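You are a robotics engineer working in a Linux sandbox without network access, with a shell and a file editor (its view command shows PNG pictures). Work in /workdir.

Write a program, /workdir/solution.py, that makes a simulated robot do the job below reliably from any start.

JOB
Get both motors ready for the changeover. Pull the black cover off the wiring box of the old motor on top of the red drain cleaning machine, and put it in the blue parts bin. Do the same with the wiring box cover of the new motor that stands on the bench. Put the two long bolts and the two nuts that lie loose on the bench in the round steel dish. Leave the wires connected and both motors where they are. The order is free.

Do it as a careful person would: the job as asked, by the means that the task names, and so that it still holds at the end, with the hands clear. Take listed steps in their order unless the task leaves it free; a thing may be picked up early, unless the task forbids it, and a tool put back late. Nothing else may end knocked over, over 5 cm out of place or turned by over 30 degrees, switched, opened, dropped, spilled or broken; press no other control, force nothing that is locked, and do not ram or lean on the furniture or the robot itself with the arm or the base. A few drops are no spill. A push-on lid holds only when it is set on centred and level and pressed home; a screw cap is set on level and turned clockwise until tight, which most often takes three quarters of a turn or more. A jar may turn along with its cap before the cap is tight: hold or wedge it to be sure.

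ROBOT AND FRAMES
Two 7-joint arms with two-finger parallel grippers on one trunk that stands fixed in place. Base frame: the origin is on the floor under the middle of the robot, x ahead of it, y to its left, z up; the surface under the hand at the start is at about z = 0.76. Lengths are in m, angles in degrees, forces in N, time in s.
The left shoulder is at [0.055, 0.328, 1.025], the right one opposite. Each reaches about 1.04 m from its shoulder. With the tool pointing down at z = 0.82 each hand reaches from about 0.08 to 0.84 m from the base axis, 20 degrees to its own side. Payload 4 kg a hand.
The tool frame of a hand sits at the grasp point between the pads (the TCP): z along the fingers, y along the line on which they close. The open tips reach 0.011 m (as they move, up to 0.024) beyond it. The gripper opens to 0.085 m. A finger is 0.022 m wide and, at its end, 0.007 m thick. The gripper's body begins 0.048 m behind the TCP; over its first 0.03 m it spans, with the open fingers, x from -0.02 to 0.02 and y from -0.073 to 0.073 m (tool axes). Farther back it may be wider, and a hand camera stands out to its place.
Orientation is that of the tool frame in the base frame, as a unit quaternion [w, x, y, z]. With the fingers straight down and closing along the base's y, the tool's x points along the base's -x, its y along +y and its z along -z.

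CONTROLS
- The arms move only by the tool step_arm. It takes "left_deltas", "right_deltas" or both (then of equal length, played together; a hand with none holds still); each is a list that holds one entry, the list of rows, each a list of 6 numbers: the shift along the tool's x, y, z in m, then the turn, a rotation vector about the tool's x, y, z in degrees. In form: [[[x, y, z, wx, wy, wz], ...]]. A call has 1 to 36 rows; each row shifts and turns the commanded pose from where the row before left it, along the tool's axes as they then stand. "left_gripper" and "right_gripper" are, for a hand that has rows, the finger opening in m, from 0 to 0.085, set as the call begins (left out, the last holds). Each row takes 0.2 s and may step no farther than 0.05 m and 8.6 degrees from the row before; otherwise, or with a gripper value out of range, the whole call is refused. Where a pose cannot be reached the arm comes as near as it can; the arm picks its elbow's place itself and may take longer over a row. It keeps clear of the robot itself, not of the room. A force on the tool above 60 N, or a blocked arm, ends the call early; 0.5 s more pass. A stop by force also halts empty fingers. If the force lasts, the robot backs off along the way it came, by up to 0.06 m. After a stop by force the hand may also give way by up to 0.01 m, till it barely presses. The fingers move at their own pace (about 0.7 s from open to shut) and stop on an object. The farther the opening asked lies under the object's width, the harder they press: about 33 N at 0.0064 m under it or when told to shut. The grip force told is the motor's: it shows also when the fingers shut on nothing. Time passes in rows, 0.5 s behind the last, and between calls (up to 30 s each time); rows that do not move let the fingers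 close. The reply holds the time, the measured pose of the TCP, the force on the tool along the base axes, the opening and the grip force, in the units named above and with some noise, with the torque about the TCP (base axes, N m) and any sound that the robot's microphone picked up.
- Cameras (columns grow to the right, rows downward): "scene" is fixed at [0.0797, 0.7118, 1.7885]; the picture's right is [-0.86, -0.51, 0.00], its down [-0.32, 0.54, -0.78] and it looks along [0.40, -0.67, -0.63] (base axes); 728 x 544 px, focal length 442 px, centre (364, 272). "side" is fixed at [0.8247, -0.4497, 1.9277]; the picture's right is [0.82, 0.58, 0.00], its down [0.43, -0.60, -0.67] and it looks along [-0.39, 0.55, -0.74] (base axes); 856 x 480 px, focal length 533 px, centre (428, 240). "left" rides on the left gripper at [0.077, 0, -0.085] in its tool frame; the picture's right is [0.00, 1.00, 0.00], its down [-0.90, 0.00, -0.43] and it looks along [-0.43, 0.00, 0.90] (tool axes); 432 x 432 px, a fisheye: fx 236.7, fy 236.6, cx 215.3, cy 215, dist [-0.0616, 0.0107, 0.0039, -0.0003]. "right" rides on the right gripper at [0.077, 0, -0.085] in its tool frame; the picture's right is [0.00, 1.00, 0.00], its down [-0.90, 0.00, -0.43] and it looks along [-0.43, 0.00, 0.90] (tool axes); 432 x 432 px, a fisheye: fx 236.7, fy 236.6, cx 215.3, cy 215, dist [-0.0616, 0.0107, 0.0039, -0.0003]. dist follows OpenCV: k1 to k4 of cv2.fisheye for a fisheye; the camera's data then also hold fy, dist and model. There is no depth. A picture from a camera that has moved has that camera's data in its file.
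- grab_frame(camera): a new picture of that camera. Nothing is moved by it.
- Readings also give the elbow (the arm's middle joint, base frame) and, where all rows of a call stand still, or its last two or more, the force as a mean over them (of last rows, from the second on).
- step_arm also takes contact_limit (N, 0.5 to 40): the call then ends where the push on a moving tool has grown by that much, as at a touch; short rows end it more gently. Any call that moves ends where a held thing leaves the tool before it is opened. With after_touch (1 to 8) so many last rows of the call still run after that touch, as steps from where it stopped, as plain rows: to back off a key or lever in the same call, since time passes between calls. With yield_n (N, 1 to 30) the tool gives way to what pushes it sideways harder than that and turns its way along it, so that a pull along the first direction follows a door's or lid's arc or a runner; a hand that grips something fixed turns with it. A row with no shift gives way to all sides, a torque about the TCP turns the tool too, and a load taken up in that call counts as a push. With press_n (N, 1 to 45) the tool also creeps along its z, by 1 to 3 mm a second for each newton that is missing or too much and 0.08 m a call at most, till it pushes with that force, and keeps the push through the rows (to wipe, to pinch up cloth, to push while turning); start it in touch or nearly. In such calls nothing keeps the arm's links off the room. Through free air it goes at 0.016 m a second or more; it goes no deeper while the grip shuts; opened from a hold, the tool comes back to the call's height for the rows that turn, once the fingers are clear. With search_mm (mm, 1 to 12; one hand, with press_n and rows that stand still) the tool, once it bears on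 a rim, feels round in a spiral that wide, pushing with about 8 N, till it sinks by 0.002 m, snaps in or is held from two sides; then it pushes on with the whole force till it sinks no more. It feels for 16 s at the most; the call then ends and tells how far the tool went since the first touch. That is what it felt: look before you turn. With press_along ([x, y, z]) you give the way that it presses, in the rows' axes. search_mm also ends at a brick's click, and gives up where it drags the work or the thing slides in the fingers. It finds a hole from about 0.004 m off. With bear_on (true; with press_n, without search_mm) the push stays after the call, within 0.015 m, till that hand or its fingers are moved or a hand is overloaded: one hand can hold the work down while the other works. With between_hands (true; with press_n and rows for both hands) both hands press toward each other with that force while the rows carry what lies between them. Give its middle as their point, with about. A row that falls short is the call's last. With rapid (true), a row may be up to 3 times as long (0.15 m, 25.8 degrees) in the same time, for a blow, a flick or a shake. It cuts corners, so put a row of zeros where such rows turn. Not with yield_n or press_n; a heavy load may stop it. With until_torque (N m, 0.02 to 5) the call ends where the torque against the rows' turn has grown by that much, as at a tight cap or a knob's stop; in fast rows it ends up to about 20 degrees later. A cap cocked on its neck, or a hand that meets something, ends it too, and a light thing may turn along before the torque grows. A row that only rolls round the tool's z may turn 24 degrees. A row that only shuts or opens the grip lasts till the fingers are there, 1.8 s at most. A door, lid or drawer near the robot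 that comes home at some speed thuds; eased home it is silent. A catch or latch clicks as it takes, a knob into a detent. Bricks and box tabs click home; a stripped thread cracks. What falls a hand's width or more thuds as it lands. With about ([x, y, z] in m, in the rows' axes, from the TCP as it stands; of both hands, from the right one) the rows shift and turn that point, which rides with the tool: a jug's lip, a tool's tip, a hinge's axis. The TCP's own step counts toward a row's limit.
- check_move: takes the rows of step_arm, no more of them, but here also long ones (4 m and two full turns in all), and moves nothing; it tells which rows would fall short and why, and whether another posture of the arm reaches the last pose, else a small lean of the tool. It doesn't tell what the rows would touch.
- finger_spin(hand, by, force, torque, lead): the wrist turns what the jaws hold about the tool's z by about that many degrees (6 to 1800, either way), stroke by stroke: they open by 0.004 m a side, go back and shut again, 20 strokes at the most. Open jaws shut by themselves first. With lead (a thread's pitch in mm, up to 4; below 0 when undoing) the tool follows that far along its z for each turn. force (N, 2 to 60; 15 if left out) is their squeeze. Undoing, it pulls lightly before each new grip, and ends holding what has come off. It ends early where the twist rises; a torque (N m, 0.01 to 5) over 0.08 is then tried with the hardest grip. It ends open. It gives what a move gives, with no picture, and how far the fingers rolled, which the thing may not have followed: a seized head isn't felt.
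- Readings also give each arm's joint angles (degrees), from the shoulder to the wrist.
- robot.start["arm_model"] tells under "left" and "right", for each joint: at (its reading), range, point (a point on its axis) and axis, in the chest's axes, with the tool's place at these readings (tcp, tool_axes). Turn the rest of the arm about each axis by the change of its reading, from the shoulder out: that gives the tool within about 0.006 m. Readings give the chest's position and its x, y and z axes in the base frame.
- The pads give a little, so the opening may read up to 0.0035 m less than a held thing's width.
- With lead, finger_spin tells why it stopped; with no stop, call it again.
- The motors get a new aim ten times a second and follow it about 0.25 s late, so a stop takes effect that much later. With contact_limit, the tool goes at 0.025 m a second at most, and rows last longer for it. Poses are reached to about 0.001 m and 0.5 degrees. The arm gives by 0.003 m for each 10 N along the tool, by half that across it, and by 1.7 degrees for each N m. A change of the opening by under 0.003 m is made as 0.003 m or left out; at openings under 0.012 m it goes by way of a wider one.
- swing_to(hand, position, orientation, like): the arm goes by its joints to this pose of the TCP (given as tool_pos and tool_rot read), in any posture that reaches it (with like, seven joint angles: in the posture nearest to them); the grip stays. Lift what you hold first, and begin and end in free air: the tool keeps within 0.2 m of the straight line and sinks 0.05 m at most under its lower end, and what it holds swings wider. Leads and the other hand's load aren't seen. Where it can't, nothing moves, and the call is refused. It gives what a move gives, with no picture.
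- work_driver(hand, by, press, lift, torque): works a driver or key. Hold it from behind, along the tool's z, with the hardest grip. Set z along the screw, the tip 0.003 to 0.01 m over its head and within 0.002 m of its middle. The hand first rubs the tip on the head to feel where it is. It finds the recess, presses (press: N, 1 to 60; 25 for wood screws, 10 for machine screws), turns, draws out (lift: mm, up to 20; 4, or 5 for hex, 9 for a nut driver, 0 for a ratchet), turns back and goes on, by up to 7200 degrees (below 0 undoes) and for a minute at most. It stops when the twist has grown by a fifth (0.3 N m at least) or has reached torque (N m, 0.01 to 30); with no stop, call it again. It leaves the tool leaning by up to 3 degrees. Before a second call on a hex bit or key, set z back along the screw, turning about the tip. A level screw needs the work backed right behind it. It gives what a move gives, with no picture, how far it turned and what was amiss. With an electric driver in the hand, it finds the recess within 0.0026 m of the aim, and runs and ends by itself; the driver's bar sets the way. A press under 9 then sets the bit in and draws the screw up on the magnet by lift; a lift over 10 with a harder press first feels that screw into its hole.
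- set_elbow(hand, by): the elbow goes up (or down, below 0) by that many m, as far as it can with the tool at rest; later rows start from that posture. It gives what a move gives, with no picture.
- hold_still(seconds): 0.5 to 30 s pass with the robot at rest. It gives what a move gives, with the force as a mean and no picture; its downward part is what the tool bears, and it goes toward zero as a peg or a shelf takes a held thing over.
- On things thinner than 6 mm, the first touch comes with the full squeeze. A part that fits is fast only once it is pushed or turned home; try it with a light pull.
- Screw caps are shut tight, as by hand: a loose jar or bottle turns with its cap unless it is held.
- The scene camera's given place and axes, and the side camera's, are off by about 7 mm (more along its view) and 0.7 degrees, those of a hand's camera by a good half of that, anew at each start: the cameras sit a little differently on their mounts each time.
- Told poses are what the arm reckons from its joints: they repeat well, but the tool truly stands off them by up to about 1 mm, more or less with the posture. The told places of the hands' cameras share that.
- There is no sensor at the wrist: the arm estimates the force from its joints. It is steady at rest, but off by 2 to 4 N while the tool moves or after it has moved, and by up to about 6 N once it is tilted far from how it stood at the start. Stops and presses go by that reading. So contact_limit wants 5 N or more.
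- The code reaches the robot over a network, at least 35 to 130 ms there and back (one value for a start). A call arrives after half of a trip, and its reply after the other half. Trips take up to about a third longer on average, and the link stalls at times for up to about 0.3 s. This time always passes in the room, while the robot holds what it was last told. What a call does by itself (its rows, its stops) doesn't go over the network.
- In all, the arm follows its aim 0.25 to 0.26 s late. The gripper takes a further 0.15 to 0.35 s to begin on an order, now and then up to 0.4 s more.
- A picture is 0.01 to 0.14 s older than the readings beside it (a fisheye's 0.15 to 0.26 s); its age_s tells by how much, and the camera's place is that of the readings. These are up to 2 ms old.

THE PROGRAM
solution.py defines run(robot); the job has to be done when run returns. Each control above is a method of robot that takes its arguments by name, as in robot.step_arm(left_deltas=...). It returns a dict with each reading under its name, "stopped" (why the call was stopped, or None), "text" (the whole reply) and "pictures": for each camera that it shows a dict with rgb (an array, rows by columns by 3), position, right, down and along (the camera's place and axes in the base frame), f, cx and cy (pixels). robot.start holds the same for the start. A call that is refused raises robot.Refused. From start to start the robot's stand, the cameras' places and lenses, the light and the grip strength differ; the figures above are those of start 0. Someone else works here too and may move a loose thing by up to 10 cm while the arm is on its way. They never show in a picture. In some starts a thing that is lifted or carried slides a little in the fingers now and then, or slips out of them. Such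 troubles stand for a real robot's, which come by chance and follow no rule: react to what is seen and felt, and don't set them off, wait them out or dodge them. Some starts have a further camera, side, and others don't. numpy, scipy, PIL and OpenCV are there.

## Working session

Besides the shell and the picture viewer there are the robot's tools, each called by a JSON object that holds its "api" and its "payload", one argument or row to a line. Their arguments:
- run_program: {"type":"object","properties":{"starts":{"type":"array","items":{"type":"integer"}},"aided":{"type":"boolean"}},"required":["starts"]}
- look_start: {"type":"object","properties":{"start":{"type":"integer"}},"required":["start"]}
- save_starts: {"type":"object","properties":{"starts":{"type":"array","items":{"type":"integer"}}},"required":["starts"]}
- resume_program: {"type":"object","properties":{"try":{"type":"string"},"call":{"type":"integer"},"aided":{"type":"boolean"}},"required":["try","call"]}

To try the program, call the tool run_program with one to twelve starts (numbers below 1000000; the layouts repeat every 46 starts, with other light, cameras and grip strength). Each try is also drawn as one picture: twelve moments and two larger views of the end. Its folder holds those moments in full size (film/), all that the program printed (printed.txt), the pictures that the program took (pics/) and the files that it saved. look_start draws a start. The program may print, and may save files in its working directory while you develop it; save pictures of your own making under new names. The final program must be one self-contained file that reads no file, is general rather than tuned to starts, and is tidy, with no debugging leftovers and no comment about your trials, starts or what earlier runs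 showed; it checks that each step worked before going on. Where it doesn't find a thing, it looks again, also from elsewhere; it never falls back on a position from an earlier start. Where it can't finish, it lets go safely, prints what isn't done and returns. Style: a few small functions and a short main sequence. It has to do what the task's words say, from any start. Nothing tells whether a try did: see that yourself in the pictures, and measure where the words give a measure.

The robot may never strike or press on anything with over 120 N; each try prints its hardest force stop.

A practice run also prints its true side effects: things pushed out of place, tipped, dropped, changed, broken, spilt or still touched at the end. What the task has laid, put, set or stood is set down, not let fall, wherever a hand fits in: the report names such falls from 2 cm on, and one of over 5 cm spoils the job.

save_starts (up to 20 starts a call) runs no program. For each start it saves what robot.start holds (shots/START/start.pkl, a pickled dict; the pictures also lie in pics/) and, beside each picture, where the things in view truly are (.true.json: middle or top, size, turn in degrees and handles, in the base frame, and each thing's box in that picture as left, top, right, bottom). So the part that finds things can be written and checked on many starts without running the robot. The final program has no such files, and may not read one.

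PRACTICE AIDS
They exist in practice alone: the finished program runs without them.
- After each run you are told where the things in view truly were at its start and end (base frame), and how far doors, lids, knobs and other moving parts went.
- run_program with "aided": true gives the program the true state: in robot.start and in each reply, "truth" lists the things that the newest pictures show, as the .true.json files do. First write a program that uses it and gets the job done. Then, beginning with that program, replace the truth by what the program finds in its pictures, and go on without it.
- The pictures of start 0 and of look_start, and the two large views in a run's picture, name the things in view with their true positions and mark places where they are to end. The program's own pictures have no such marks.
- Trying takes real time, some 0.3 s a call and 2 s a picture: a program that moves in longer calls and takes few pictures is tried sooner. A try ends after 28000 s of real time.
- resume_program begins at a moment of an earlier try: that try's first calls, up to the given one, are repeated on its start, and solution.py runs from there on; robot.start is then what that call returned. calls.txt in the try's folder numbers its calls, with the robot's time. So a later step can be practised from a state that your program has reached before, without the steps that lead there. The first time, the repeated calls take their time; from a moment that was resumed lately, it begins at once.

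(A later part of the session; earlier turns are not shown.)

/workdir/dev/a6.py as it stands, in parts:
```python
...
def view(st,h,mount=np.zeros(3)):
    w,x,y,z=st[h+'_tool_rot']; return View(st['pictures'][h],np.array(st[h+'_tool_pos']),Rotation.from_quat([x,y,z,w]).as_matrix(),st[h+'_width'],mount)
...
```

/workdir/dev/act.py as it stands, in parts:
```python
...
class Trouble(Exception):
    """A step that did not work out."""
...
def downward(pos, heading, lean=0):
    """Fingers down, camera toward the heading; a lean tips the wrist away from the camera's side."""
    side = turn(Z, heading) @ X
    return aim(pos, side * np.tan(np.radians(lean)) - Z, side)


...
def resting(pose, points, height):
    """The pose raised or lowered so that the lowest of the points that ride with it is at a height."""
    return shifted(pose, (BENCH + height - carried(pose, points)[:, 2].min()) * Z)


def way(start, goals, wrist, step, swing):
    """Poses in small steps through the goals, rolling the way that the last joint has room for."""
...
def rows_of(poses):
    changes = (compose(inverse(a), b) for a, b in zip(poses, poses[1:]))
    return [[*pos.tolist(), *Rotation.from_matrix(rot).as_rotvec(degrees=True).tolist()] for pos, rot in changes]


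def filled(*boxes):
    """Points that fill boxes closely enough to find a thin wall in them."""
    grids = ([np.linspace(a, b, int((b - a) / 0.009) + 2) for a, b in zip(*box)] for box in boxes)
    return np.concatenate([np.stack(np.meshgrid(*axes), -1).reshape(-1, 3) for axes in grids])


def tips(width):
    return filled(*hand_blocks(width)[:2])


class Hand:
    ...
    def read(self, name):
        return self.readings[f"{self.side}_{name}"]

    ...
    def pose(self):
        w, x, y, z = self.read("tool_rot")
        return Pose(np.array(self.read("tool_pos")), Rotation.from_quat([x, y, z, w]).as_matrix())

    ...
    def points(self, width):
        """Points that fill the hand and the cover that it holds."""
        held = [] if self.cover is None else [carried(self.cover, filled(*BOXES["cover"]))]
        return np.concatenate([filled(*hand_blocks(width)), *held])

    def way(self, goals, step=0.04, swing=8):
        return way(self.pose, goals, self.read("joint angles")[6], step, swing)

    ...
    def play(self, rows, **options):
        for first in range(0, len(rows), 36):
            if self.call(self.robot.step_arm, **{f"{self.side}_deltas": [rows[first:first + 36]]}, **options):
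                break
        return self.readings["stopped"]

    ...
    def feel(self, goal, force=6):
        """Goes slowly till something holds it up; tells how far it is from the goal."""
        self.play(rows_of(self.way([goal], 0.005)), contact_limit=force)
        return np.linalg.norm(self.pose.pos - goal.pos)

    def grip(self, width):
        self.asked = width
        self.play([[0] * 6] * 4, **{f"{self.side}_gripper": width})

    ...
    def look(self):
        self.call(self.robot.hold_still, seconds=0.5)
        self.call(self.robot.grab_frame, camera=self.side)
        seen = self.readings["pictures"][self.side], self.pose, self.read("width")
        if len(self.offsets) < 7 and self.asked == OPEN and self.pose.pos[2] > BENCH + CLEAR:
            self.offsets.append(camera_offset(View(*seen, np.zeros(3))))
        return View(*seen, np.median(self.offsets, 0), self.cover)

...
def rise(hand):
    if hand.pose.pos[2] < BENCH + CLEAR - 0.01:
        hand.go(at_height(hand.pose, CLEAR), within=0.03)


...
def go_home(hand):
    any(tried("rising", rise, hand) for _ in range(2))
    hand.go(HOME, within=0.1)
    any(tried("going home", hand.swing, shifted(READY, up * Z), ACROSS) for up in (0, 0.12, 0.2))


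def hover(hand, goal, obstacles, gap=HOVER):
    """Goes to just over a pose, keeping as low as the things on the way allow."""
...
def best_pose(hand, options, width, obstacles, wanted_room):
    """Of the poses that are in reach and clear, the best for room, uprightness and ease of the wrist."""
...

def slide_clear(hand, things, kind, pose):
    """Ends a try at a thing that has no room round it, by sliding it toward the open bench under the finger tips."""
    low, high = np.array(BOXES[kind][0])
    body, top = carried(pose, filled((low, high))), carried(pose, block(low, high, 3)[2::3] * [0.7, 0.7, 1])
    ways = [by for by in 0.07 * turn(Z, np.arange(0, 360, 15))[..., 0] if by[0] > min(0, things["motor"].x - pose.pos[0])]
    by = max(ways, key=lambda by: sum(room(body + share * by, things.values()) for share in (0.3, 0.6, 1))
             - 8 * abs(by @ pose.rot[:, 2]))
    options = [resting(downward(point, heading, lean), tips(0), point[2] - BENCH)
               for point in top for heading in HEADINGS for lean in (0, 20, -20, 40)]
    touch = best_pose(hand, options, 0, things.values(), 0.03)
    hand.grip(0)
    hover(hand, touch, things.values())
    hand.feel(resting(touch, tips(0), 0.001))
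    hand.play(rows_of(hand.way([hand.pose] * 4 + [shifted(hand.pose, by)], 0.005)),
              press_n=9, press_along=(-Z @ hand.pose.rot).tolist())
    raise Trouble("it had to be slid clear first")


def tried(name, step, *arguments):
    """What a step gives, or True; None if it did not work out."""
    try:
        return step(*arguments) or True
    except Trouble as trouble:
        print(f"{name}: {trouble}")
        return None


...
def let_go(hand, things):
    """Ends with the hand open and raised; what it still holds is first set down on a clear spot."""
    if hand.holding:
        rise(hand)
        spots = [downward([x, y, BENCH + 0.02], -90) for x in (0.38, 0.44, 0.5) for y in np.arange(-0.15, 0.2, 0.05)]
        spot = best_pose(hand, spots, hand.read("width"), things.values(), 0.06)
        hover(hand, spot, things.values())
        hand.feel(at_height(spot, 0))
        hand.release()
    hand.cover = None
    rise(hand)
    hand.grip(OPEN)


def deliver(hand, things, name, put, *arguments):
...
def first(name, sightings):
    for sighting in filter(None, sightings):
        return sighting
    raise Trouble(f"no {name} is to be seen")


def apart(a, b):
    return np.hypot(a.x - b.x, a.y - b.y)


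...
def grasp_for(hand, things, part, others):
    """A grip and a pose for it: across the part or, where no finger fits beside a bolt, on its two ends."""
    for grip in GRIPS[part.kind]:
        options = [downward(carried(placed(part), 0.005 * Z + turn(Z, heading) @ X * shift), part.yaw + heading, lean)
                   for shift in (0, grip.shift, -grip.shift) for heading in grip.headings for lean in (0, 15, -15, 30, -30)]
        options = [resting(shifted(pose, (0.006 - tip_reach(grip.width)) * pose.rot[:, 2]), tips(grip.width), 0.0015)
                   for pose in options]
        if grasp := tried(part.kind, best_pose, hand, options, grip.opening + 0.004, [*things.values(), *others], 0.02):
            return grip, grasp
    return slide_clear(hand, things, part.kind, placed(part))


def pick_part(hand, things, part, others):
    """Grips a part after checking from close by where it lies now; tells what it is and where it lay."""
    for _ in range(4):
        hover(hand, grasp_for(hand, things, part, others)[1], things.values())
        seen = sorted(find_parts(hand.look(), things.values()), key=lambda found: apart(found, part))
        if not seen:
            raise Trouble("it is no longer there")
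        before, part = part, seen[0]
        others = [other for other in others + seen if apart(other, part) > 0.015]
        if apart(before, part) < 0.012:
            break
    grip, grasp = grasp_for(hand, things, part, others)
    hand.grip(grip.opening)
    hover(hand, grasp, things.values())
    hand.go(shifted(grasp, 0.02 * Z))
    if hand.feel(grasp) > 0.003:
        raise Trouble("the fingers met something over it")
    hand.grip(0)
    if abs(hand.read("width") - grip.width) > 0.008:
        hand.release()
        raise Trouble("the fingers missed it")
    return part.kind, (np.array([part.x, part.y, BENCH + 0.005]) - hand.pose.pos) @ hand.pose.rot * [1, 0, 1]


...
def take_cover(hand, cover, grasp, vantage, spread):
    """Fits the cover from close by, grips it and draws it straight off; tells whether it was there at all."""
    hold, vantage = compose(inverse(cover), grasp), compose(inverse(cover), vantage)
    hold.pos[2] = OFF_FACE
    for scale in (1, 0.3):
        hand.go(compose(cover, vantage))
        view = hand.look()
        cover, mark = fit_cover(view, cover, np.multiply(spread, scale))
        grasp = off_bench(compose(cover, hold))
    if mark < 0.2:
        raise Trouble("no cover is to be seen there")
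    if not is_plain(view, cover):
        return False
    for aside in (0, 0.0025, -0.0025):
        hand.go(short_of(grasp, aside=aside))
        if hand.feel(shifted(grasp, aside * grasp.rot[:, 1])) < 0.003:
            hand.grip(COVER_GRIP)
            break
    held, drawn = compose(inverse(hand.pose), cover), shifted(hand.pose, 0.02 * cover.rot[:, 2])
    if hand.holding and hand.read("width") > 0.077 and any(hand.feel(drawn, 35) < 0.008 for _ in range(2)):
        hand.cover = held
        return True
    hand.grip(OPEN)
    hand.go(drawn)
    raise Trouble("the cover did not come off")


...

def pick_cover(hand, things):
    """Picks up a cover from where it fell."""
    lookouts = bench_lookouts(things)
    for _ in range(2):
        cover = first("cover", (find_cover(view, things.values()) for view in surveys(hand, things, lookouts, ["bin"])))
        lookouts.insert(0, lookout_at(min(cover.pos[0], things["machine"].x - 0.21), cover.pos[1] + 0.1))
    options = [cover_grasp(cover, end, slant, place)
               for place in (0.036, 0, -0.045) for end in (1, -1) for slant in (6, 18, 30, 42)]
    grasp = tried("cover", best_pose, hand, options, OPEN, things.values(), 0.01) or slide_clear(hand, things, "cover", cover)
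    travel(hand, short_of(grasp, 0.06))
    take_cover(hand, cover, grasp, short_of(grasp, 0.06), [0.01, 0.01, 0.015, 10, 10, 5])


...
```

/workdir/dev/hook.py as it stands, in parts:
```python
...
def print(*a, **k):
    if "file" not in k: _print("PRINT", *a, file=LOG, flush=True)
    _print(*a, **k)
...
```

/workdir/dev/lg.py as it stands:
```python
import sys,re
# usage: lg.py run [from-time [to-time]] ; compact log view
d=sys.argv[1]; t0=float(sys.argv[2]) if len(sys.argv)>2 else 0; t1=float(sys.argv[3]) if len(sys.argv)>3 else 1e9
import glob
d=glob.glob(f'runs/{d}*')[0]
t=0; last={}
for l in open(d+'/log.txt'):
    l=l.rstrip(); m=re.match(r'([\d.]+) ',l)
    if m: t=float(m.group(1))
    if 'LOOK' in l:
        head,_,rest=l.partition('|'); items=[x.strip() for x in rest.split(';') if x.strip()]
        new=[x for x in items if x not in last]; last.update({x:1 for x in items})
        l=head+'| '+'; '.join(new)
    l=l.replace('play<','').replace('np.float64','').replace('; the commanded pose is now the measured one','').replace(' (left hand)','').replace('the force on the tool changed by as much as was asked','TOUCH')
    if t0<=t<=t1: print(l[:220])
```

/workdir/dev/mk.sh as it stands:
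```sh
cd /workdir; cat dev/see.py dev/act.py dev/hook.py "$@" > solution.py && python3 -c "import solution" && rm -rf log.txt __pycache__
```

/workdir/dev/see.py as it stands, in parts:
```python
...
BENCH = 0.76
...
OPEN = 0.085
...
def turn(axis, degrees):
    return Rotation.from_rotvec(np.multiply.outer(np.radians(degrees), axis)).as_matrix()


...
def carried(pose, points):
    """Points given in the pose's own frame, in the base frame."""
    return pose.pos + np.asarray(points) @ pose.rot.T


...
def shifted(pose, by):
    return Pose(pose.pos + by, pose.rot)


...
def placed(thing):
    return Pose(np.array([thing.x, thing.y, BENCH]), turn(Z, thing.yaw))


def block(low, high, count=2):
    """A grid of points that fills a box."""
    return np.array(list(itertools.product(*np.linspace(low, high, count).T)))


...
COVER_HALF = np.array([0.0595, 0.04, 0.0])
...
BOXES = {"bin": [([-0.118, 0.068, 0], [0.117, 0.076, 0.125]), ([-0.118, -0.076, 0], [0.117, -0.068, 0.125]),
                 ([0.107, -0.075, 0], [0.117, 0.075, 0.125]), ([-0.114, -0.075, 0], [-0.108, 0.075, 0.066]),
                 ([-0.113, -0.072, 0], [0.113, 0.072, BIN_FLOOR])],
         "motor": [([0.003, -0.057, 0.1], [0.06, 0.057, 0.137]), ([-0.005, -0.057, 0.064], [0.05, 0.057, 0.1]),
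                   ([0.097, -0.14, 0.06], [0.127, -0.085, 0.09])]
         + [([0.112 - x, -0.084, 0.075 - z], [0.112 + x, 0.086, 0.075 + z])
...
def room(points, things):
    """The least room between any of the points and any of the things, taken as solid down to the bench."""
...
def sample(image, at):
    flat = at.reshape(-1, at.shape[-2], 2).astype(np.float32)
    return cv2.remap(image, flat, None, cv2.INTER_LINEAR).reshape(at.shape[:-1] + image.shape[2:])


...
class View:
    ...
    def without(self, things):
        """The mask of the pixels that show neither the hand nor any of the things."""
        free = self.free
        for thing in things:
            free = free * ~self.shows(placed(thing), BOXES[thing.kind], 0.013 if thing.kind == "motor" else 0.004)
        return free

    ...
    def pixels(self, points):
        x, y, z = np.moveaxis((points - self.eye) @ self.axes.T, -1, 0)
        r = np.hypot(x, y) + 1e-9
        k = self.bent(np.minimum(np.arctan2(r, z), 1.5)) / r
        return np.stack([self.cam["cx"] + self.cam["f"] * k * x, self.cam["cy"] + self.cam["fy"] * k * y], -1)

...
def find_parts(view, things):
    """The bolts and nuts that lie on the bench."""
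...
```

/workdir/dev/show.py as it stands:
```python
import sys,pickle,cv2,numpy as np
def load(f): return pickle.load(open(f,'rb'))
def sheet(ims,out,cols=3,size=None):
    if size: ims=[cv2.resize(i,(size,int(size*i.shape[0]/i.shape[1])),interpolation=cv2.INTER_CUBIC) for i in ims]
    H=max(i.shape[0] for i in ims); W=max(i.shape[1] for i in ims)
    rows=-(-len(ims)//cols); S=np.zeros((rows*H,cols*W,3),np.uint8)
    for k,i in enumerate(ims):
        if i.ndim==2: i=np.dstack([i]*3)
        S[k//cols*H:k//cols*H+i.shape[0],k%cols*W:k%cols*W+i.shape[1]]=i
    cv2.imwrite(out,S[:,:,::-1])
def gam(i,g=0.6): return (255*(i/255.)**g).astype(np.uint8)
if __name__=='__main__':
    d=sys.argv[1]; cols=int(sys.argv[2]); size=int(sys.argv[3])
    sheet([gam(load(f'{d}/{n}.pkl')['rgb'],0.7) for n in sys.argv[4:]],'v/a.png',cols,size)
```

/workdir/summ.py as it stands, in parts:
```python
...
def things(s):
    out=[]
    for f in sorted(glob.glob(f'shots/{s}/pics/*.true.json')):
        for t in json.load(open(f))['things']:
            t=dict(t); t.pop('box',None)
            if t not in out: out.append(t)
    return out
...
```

View /workdir/v/a.png

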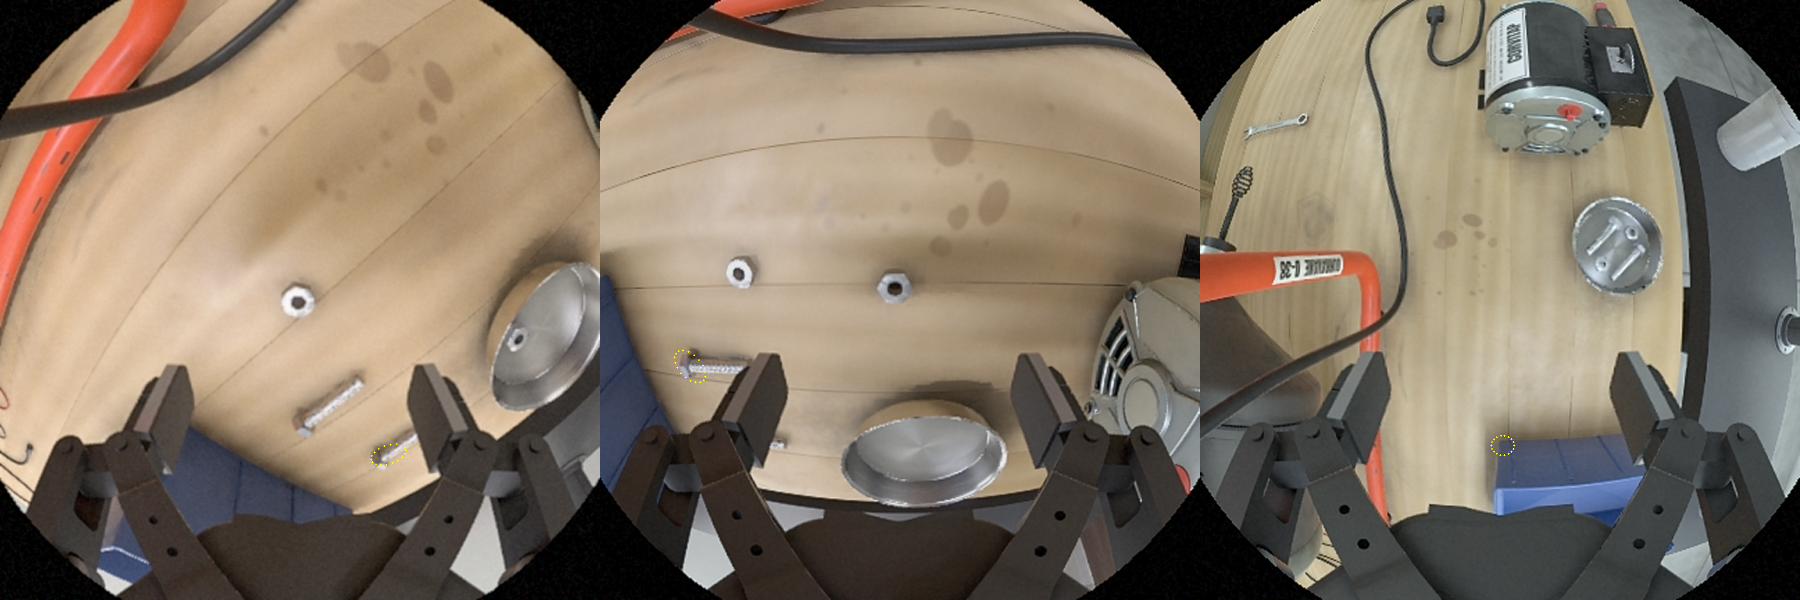

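```bash
cd /workdir; python3 - <<'E'
s=open('dev/act.py').read()
a=s.index('def slide_clear('); b=s.index('def tried(')
s=s[:a]+s[b:]
s=s.replace('''def pick_cover(hand, things):''','''def slide_clear(hand, things, cover):
    """Ends a try at a cover that has no room round it, by sliding it toward the open bench under the finger tips."""
    body, top = carried(cover, filled(*BOXES["cover"])), carried(cover, 0.7 * block(-COVER_HALF, COVER_HALF, 3)[::3])
    ways = [by for by in 0.07 * turn(Z, np.arange(0, 360, 15))[..., 0] if by[0] > min(0, things["motor"].x - cover.pos[0])]
    by = max(ways, key=lambda by: sum(room(body + share * by, things.values()) for share in (0.3, 0.6, 1))
             - 8 * abs(by @ cover.rot[:, 2]))
    options = [resting(downward(point, heading, lean), tips(0), point[2] - BENCH)
               for point in top for heading in HEADINGS for lean in (0, 20, -20, 40)]
    options = [pose for pose in options if room(carried(shifted(pose, by), hand.points(0)), things.values()) > 0.005]
    touch = best_pose(hand, options, 0, things.values(), 0.03)
    hand.grip(0)
    hover(hand, touch, things.values())
    hand.feel(resting(touch, tips(0), 0.001))
    if hand.pose.pos[2] < touch.pos[2] + 0.012:
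        hand.play(rows_of(hand.way([hand.pose] * 4 + [shifted(hand.pose, by)], 0.005)),
                  press_n=9, press_along=(-Z @ hand.pose.rot).tolist())
    raise Trouble("it had to be slid clear first")


def pick_cover(hand, things):''')
s=s.replace('or slide_clear(hand, things, "cover", cover)','or slide_clear(hand, things, cover)')
s=s.replace('''    return slide_clear(hand, things, part.kind, placed(part))
''','''    raise Trouble("there is no room round it")
''')
s=s.replace('''        seen = sorted(find_parts(hand.look(), things.values()), key=lambda found: apart(found, part))
        if not seen:
            raise Trouble("it is no longer there")
        before, part = part, seen[0]
        others = [other for other in others + seen if apart(other, part) > 0.015]
        if apart(before, part) < 0.012:
            break
''','''        view = hand.look()
        seen = sorted(find_parts(view, things.values()), key=lambda found: apart(found, part))
        unmoved = seen and seen[0].kind == part.kind and apart(seen[0], part) < 0.012
        if not unmoved and is_hidden(view, things.values(), part):
            break
        part = first(part.kind, seen)
        others = [other for other in others + seen if apart(other, part) > 0.015]
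        if unmoved:
            break
''')
s=s.replace('''    hand.cover = None
    rise(hand)
    hand.grip(OPEN)
''','''    hand.cover = None
    if not tried("rising", rise, hand):
        go_home(hand)
    hand.grip(OPEN)
''')
open('dev/act.py','w').write(s)
s=open('dev/see.py').read()
s=s.rstrip('\n')+'''


def is_hidden(view, things, part):
    """Whether the hand or one of the things stands in front of a part's place."""
    return sample(view.without(things), view.pixels(carried(placed(part), block(*BOXES[part.kind][0], 3)))).mean() < 0.9
'''
open('dev/see.py','w').write(s)
E
python3 - <<'E'
import numpy as np, itertools
H=np.array([0.0595,0.04,0]); print(np.array(list(itertools.product(*np.linspace(-H,H,3).T)))[::3])
E
sh dev/mk.sh dev/x7.py
```

```text
[[-0.0595 -0.04    0.    ]
 [-0.0595  0.      0.    ]
 [-0.0595  0.04    0.    ]
 [ 0.     -0.04    0.    ]
 [ 0.      0.      0.    ]
 [ 0.      0.04    0.    ]
 [ 0.0595 -0.04    0.    ]
 [ 0.0595  0.      0.    ]
 [ 0.0595  0.04    0.    ]]
```

{"api": "run_program", "payload": {
  "starts": [15,26,27],
  "aided": true
}}

```text
start 15: the program ran to its end; ended at 308 s after 190 calls; force stops 0; side effects: bolt was let fall 4 cm into its place; picture: runs/032_start15/film.png
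truly, at the start (base frame, m): bolt bin top [0.37, 0.2, 0.764], turned -90.0 degrees; bolt middle [0.33, 0.02, 0.769], turned -90.0 degrees; steel parts dish middle [0.34, -0.12, 0.777], turned -90.0 degrees; bolt middle [0.41, 0.03, 0.769], turned -90.0 degrees; nut middle [0.48, -0.01, 0.764], turned -90.0 degrees; nut middle [0.47, -0.1, 0.764], turned -90.0 degrees; new motor direction switch middle [0.354, -0.32, 0.909], turned to -0.0 degrees (shut -24.0, open 24.0); new motor reset button middle [0.416, -0.236, 0.885], slid to -0.0 (shut 0.0, open 0.003); new motor box cover middle [0.318, -0.325, 0.862], turned -90.0 degrees; new motor middle [0.412, -0.329, 0.838], turned -90.0 degrees; new motor pulley middle [0.43, -0.459, 0.835], turned to 0.0 degrees (shut 0.0, open 360.0); bolt bin middle [0.37, 0.2, 0.822], turned -90.0 degrees; machine cord middle [0.617, -0.299, 0.846]; old motor hose barb middle [0.7, 0.161, 1.211], turned to -0.0 degrees (shut 0.0, open 3.0); old motor box cover middle [0.686, 0.107, 1.261], turned -96.0 degrees; front motor bolt middle [0.723, 0.102, 1.157], turned -96.0 degrees
truly, at the end (base frame, m): bolt bin top [0.37, 0.2, 0.764], turned -90.0 degrees; bolt middle [0.371, -0.172, 0.767], turned -139.0 degrees; steel parts dish middle [0.34, -0.12, 0.777], turned -90.0 degrees; bolt middle [0.341, -0.119, 0.78], turned -46.0 degrees; nut middle [0.322, -0.139, 0.775], turned -14.0 degrees; nut middle [0.363, -0.097, 0.775], turned -56.0 degrees; bolt bin middle [0.37, 0.2, 0.822], turned -90.0 degrees; new motor direction switch middle [0.354, -0.32, 0.909], turned to -0.0 degrees (shut -24.0, open 24.0); new motor pulley middle [0.43, -0.459, 0.835], turned to 0.0 degrees (shut 0.0, open 360.0); new motor box cover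 middle [0.318, -0.325, 0.862], turned -90.0 degrees; nut driver middle [0.3, -0.61, 0.775], turned -90.0 degrees; new motor middle [0.412, -0.329, 0.838], turned -90.0 degrees; old motor hose barb middle [0.7, 0.161, 1.211], turned to -0.0 degrees (shut 0.0, open 3.0); front motor bolt middle [0.723, 0.102, 1.157], turned -96.0 degrees; old motor box cover middle [0.686, 0.107, 1.261], turned -96.0 degrees; new motor reset button middle [0.416, -0.236, 0.885], slid to -0.0 (shut 0.0, open 0.003)
truly, parts that move: new motor direction switch turns from -24 (shut) to 24 (open) degrees: -0 at the start, -0 to -0 on the way, -0 at the end; new motor reset button slides from 0 (shut) to 3 (open) mm: -0 at the start, -0 to -0 on the way, -0 at the end; new motor pulley turns from 0 (shut) to 360 (open) degrees: 0 at the start, 0 to 0 on the way, 0 at the end; old motor hose barb turns from 0 (shut) to 3 (open) degrees: -0 at the start, -0 to -0 on the way, -0 at the end; old motor direction switch turns from -24 (shut) to 24 (open) degrees: 0 at the start, 0 to 0 on the way, 0 at the end; old motor reset button slides from 0 (shut) to 3 (open) mm: -0 at the start, -0 to -0 on the way, -0 at the end; pliers handle turns from 0 (shut) to 28 (open) degrees: 0 at the start, 0 to 0 on the way, 0 at the end; folding handle turns from 0 (shut) to 180 (open) degrees: -0 at the start, -0 to -0 on the way, -0 at the end
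PLACED bolt [ 0.378 -0.18 ] 0.041
PLACED nut [ 0.356 -0.049] 0.001
PLACED bolt [ 0.286 -0.077] 0.0
PLACED nut [ 0.41  -0.105] 0.032
Thing(kind='dish', x=np.float64(0.3399663364460959), y=np.float64(-0.11959011614359012), yaw=0.0) [('bolt', [0.371, -0.172, 0.767], -139.0), ('bolt', [0.284, -0.076, 0.769], -131.0), ('nut', [0.411, -0.104, 0.764], -48.0), ('nut', [0.356, -0.049, 0.764], 165.0)]
bolt: the hand cannot get there
bolt: the hand cannot get there
{'bolt': 1, 'nut': 2}

start 26: the program ran to its end; ended at 321 s after 199 calls; force stops 0; side effects: none; picture: runs/032_start26/film.png
truly, at the start (base frame, m): bolt bin top [0.42, 0.3, 0.764], turned -90.0 degrees; bolt middle [0.38, 0.12, 0.769], turned -90.0 degrees; steel parts dish middle [0.39, -0.02, 0.777], turned -90.0 degrees; bolt middle [0.46, 0.13, 0.769], turned -90.0 degrees; nut middle [0.53, 0.09, 0.764], turned -90.0 degrees; nut middle [0.52, 0.0, 0.764], turned -90.0 degrees; new motor direction switch middle [0.404, -0.22, 0.909], turned to -0.0 degrees (shut -24.0, open 24.0); new motor box cover middle [0.368, -0.225, 0.862], turned -90.0 degrees; new motor pulley middle [0.48, -0.359, 0.835], turned to 0.0 degrees (shut 0.0, open 360.0); new motor reset button middle [0.466, -0.136, 0.885], slid to -0.0 (shut 0.0, open 0.003); new motor middle [0.462, -0.229, 0.838], turned -90.0 degrees; bolt bin middle [0.42, 0.3, 0.822], turned -90.0 degrees; nut driver middle [0.35, -0.51, 0.775], turned -90.0 degrees; old motor box cover middle [0.736, 0.207, 1.261], turned -96.0 degrees; front motor bolt middle [0.773, 0.202, 1.157], turned -96.0 degrees; machine cord middle [0.667, -0.199, 0.846]
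truly, at the end (base frame, m): bolt bin top [0.42, 0.3, 0.764], turned -90.0 degrees; bolt middle [0.437, -0.066, 0.767], turned -129.0 degrees; steel parts dish middle [0.39, -0.02, 0.777], turned -90.0 degrees; bolt middle [0.389, -0.021, 0.78], turned -46.0 degrees; nut middle [0.411, 0.0, 0.775], turned -37.0 degrees; nut middle [0.371, -0.037, 0.775], turned -14.0 degrees; bolt bin middle [0.42, 0.3, 0.822], turned -90.0 degrees; nut driver middle [0.35, -0.51, 0.775], turned -90.0 degrees; new motor pulley middle [0.48, -0.359, 0.835], turned to -0.0 degrees (shut 0.0, open 360.0); new motor direction switch middle [0.404, -0.22, 0.909], turned to -0.0 degrees (shut -24.0, open 24.0); old motor box cover middle [0.736, 0.207, 1.261], turned -96.0 degrees; new motor box cover middle [0.368, -0.225, 0.862], turned -90.0 degrees; cord gland middle [0.753, 0.145, 1.245], turned -53.0 degrees; new motor reset button middle [0.465, -0.136, 0.885], slid to -0.0 (shut 0.0, open 0.003); air hose end middle [0.63, 0.511, 0.765], turned 103.0 degrees
truly, parts that move: new motor direction switch turns from -24 (shut) to 24 (open) degrees: -0 at the start, -0 to -0 on the way, -0 at the end; new motor pulley turns from 0 (shut) to 360 (open) degrees: 0 at the start, 0 to 0 on the way, -0 at the end; new motor reset button slides from 0 (shut) to 3 (open) mm: -0 at the start, -0 to -0 on the way, -0 at the end; old motor direction switch turns from -24 (shut) to 24 (open) degrees: 0 at the start, 0 to 0 on the way, 0 at the end; motor plate turns from 0 (shut) to 0 (open) degrees: -0 at the start, -0 to -0 on the way, -0 at the end; guard clip bar turns from 0 (shut) to 0 (open) degrees: -0 at the start, -0 to -0 on the way, -0 at the end; pliers handle turns from 0 (shut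) to 28 (open) degrees: 0 at the start, 0 to 0 on the way, 0 at the end; folding handle turns from 0 (shut) to 180 (open) degrees: -0 at the start, -0 to -0 on the way, -0 at the end
PLACED bolt [ 0.446 -0.07 ] 0.025
PLACED nut [0.454 0.013] 0.001
PLACED bolt [0.323 0.007] 0.001
PLACED nut [0.388 0.051] 0.001
Thing(kind='dish', x=np.float64(0.39132587579572037), y=np.float64(-0.020408987873827326), yaw=0.0) [('bolt', [0.437, -0.066, 0.767], -129.0), ('bolt', [0.322, 0.008, 0.769], -116.0), ('nut', [0.388, 0.053, 0.764], -148.0), ('nut', [0.455, 0.013, 0.764], -32.0)]
nut: no nut is to be seen
bolt: the hand cannot get there
bolt: the hand cannot get there
{'bolt': 1, 'nut': 2}

start 27: the program ran to its end; ended at 337 s after 225 calls; force stops 0; side effects: nut tipped; picture: runs/032_start27/film.png
truly, at the start (base frame, m): bolt bin top [0.47, 0.25, 0.764], turned -90.0 degrees; bolt middle [0.43, 0.07, 0.769], turned -90.0 degrees; steel parts dish middle [0.44, -0.07, 0.777], turned -90.0 degrees; bolt middle [0.51, 0.08, 0.769], turned -90.0 degrees; nut middle [0.58, 0.04, 0.764], turned -90.0 degrees; nut middle [0.57, -0.05, 0.764], turned -90.0 degrees; new motor direction switch middle [0.454, -0.27, 0.909], turned to -0.0 degrees (shut -24.0, open 24.0); new motor box cover middle [0.418, -0.275, 0.862], turned -90.0 degrees; new motor reset button middle [0.516, -0.186, 0.885], slid to -0.0 (shut 0.0, open 0.003); new motor middle [0.512, -0.279, 0.838], turned -90.0 degrees; new motor pulley middle [0.53, -0.409, 0.835], turned to 0.0 degrees (shut 0.0, open 360.0); bolt bin middle [0.47, 0.25, 0.822], turned -90.0 degrees; nut driver middle [0.4, -0.56, 0.775], turned -90.0 degrees
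truly, at the end (base frame, m): bolt bin top [0.47, 0.25, 0.764], turned -90.0 degrees; bolt middle [0.437, -0.075, 0.789], turned -62.0 degrees; steel parts dish middle [0.44, -0.071, 0.777], turned -89.0 degrees; bolt middle [0.441, -0.071, 0.779], turned -49.0 degrees; nut middle [0.499, -0.121, 0.768], turned -72.0 degrees; nut middle [0.462, -0.05, 0.775], turned -102.0 degrees; bolt bin middle [0.47, 0.25, 0.822], turned -90.0 degrees; nut driver middle [0.4, -0.56, 0.775], turned -90.0 degrees; new motor direction switch middle [0.454, -0.27, 0.909], turned to -0.0 degrees (shut -24.0, open 24.0); new motor pulley middle [0.53, -0.409, 0.835], turned to 0.0 degrees (shut 0.0, open 360.0); new motor box cover middle [0.418, -0.275, 0.862], turned -90.0 degrees; front motor bolt middle [0.823, 0.152, 1.157], turned -96.0 degrees; old motor box cover middle [0.786, 0.157, 1.261], turned -96.0 degrees; cord gland middle [0.803, 0.095, 1.245], turned -53.0 degrees; new motor reset button middle [0.515, -0.186, 0.885], slid to -0.0 (shut 0.0, open 0.003)
truly, parts that move: new motor direction switch turns from -24 (shut) to 24 (open) degrees: -0 at the start, -0 to -0 on the way, -0 at the end; new motor reset button slides from 0 (shut) to 3 (open) mm: -0 at the start, -0 to -0 on the way, -0 at the end; new motor pulley turns from 0 (shut) to 360 (open) degrees: 0 at the start, 0 to 0 on the way, 0 at the end; old motor direction switch turns from -24 (shut) to 24 (open) degrees: 0 at the start, 0 to 0 on the way, 0 at the end; pliers handle turns from 0 (shut) to 28 (open) degrees: 0 at the start, 0 to 0 on the way, 0 at the end; folding handle turns from 0 (shut) to 180 (open) degrees: -0 at the start, -0 to -0 on the way, -0 at the end; guard clip bar turns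 from 0 (shut) to 0 (open) degrees: -0 at the start, -0 to -0 on the way, -0 at the end; cable drum turns from 0 (shut) to 360 (open) degrees: -0 at the start, -0 to -0 on the way, -0 at the end
PLACED bolt [ 0.513 -0.053] 0.001
PLACED nut [ 0.456 -0.002] 0.001
misplace: a move fell short
PLACED nut [ 0.487 -0.131] 0.035
Thing(kind='dish', x=np.float64(0.4444740065185956), y=np.float64(-0.07159496471445383), yaw=0.0) [('bolt', [0.513, -0.053, 0.769], -78.0), ('bolt', [0.361, -0.044, 0.767], -128.0), ('nut', [0.499, -0.121, 0.768], -72.0), ('nut', [0.456, -0.002, 0.764], 120.0)]
bolt: the hand cannot get there
bolt: the hand cannot get there
bolt: the hand cannot get there
bolt: the hand cannot get there
nut: no nut is to be seen
nut: no nut is to be seen
nut: no nut is to be seen
{'bolt': 2, 'nut': 1}
```

```bash
cd /workdir; for r in 032_start15 032_start26 032_start27; do echo $r; python3 dev/lg.py $r 160 400 | grep -E "PRINT|  parts|LOOK" | cut -c1-150 | sed 's/<tried<stow_parts<tried<persist//; s/<stow_parts<tried<persist//; s/views<surveys<//' | paste - - | cut -c1-220 | tail -n +3; done
```

```text
032_start15
    LOOK p014 pick_part | 	    parts []
    LOOK p015 put_part<tried<deliver | nut [0.329, -0.132, 0.813] -56.0/0	    LOOK p016 loose_parts | nut [0.363, -0.097, 0.775] -56.0/0
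    parts [('nut', (0.4105), (-0.1046), -172), ('bolt', (0.283), (-0.0786), -131)]	    LOOK p017 pick_part | 
    parts [('nut', (0.4119), (-0.1039), -39)]	    LOOK p018 put_part<tried<deliver | nut [0.318, -0.141, 0.812] -14.0/0
    LOOK p019 loose_parts | nut [0.322, -0.139, 0.775] -14.0/0	    parts [('bolt', (0.2828), (-0.0785), -130)]
PRINT bolt: the hand cannot get there	    LOOK p020 pick_part | 
    parts []	PRINT bolt: the hand cannot get there
    LOOK p021 put_part<tried<deliver | bolt [0.327, -0.133, 0.817] -46.0/1	    LOOK p022 loose_parts | bolt [0.341, -0.119, 0.78] -46.0/0
    parts []	    LOOK p023 loose_parts | 
    parts []	    LOOK p024 loose_parts | 
    parts []	    LOOK p025 loose_parts | 
    parts []	    LOOK p026 loose_parts | 
    parts []	    LOOK p027 loose_parts | 
    parts []	    LOOK p028 loose_parts | 
    parts []	PRINT {'bolt': 1, 'nut': 2}
032_start26
    LOOK p014 pick_part | 	    parts []
    LOOK p015 put_part<tried<deliver | nut [0.377, -0.034, 0.813] -38.0/0	    LOOK p016 loose_parts | nut [0.411, 0.0, 0.775] -37.0/0
    parts [('nut', (0.4557), (0.0121), 20), ('bolt', (0.3223), (0.0044), 65)]	    LOOK p017 pick_part | 
    parts []	PRINT nut: no nut is to be seen
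    LOOK p018 loose_parts | 	    parts [('nut', (0.4557), (0.0112), -109), ('bolt', (0.3229), (0.0044), -116)]
PRINT bolt: the hand cannot get there	    LOOK p019 pick_part | 
    parts []	PRINT bolt: the hand cannot get there
    LOOK p020 put_part<tried<deliver | bolt [0.373, -0.038, 0.816] -47.0/0	    LOOK p021 loose_parts | bolt [0.389, -0.021, 0.78] -46.0/0
    parts [('nut', (0.4564), (0.0124), 174)]	    LOOK p022 pick_part | 
    parts [('nut', (0.4529), (0.0137), 71)]	    LOOK p023 put_part<tried<deliver | nut [0.372, -0.042, 0.812] -14.0/1
    LOOK p024 loose_parts | nut [0.371, -0.037, 0.775] -14.0/0	    parts []
    LOOK p025 loose_parts | 	    parts []
    LOOK p026 loose_parts | 	    parts []
    LOOK p027 loose_parts | 	    parts []
    LOOK p028 loose_parts | 	    parts []
    LOOK p029 loose_parts | 	    parts []
    LOOK p030 loose_parts | 	    parts []
PRINT {'bolt': 1, 'nut': 2}	
032_start27
    LOOK p014 pick_part | 	    parts [('bolt', (0.364), (-0.0445), 65)]
    LOOK p015 put_part<tried<deliver | nut [0.431, -0.086, 0.813] -103.0/1	    LOOK p016 loose_parts | nut [0.462, -0.05, 0.775] -102.0/0
    parts [('bolt', (0.3646), (-0.0487), -122), ('bolt', (0.5164), (-0.0557), -78)]	PRINT bolt: the hand cannot get there
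    LOOK p017 pick_part | 	    parts [('bolt', (0.3635), (-0.0429), 58)]
PRINT bolt: the hand cannot get there	    LOOK p018 put_part<tried<deliver | bolt [0.43, -0.087, 0.816] -49.0/60
    LOOK p019 loose_parts | bolt [0.441, -0.07, 0.779] -49.0/60	    parts [('bolt', (0.5164), (-0.0556), 102)]
PRINT bolt: the hand cannot get there	    LOOK p020 pick_part | 
    parts [('bolt', (0.5131), (-0.0517), 106)]	PRINT bolt: the hand cannot get there
    LOOK p021 put_part<tried<deliver | bolt [0.425, -0.094, 0.817] -50.0/1	    LOOK p022 loose_parts | bolt [0.437, -0.075, 0.789] -62.0/20; bolt [0.441, -0.071, 0.779] -49.0/60
    parts []	    LOOK p023 loose_parts | 
    parts [('nut', (0.4977), (-0.1194), 52)]	    LOOK p024 pick_part | 
    parts []	PRINT nut: no nut is to be seen
    LOOK p025 loose_parts | 	    parts []
    LOOK p026 loose_parts | 	    parts [('nut', (0.4983), (-0.1192), 53)]
    LOOK p027 pick_part | 	    parts []
PRINT nut: no nut is to be seen	    LOOK p028 loose_parts | 
    parts []	    LOOK p029 loose_parts | 
    parts [('nut', (0.4986), (-0.1197), 186)]	    LOOK p030 pick_part | 
    parts []	PRINT nut: no nut is to be seen
    LOOK p031 loose_parts | 	    parts []
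    LOOK p032 loose_parts | 	    parts [('nut', (0.4988), (-0.1187), -92)]
    LOOK p033 loose_parts | 	    parts []
    LOOK p034 loose_parts | 	    parts []
    LOOK p035 loose_parts | 	    parts [('nut', (0.4994), (-0.1245), 106)]
    LOOK p036 loose_parts | 	    parts []
    LOOK p037 loose_parts | 	    parts []
PRINT {'bolt': 2, 'nut': 1}	
```

```bash
cd /workdir; python3 - <<'E'
import sys; sys.path[:0]=['dev']
from show import *
sheet([gam(load(f'runs/032_{n}.pkl')['rgb'],0.7) for n in ['start26/p017','start27/p024','start26/p025','start26/p028','start26/p029','start15/p023']],'v/a.png',3,600)
E
python3 dev/lg.py 032_start26 | grep -A12 "LOOK p017" | cut -c1-170; python3 dev/lg.py 032_start27 | grep -A12 "LOOK p024" | cut -c1-170
```

```text
    LOOK p017 pick_part<tried<stow_parts<tried<persist | 
    bolt [   0.4405    0.0262 -204.7703] [ 1.    0.46  0.25  0.45  0.04  0.45 -0.02  0.39  1.    0.4 ]
    nut [  0.4537   0.0123 193.3586] [0.64 0.81 0.82 0.92 1.   0.92 0.27 0.45]
    bolt [   0.4333   -0.073  -129.7879] [ 0.45  0.18  0.    0.    0.    0.   -0.    0.    0.87 -0.  ]
    nut [  0.4501  -0.0597 189.4519] [ 0.3   0.45  0.87  0.21 -0.    0.01  0.   -0.  ]
    bolt [ 0.5322  0.104  90.4193] [0.15 0.2  0.13 0.22 0.16 0.31 0.15 0.31 0.12 0.18]
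    nut [  0.5125   0.0875 129.7162] [0.19 0.17 0.42 0.25 0.26 0.16 0.18 0.16]
    parts []
PRINT nut: no nut is to be seen
218.9 go<rise<tried<let_go<tried<deliver<stow_parts<tried<persist [0.4594 0.0145 1.0197] w 0.0848 0.0 F [1.0, 0.3, 0.5] q [ 62  32  41  74 -20  81 -41]
220.4 grip<let_go<tried<deliver<stow_parts<tried<persist [0.4594 0.0145 1.0197] w 0.0848 0.1 F [1.1, 0.2, 0.3] q [ 62  32  41  74 -20  81 -41]
224.2 go<travel<views<surveys<loose_parts<stow_parts<tried<persist [0.4521 0.1924 1.0494] w 0.0848 0.1 F [1.0, 0.1, 0.7] q [ 19  13  23  97 -32  75 103]
    LOOK p018 views<surveys<loose_parts<stow_parts<tried<persist | 
    LOOK p024 pick_part<tried<stow_parts<tried<persist | 
    bolt [ 0.4792 -0.1318 38.5638] [0.01 0.45 0.01 0.45 0.08 0.45 0.82 0.45 0.07 1.  ]
    nut [  0.4919  -0.1187 -90.2015] [0.22 0.14 0.37 0.37 0.37 0.83 0.83 0.75]
    parts []
PRINT nut: no nut is to be seen
277.7 go<rise<tried<let_go<tried<deliver<stow_parts<tried<persist [ 0.4988 -0.1189  1.0204] w 0.0852 0.0 F [1.3, -1.3, -0.5] q [ 57  50  38  38 -28  98   4]
279.1 grip<let_go<tried<deliver<stow_parts<tried<persist [ 0.4984 -0.1189  1.0196] w 0.0852 0.0 F [1.3, -1.2, 0.1] q [ 57  50  38  38 -28  98   4]
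281.4 go<travel<views<surveys<loose_parts<stow_parts<tried<persist [0.4977 0.1411 1.0497] w 0.0852 0.0 F [-0.5, -0.6, -0.2] q [  3  20  -6  88 -24  70  89]
    LOOK p025 views<surveys<loose_parts<stow_parts<tried<persist | 
    bin [0.469  0.2536 2.4617] 1.0 0.271875 0.8119786162836541
    dish [ 0.4452 -0.0727] (0.66, 0.97)
    motor [ 0.4283 -0.2771  3.3636] 0.955 0.41666666 0.8574684160055783
    bolt [ 0.5135 -0.1051 66.4441] [0.55 0.45 0.05 0.34 0.06 0.45 0.09 0.45 0.74 0.05]
```

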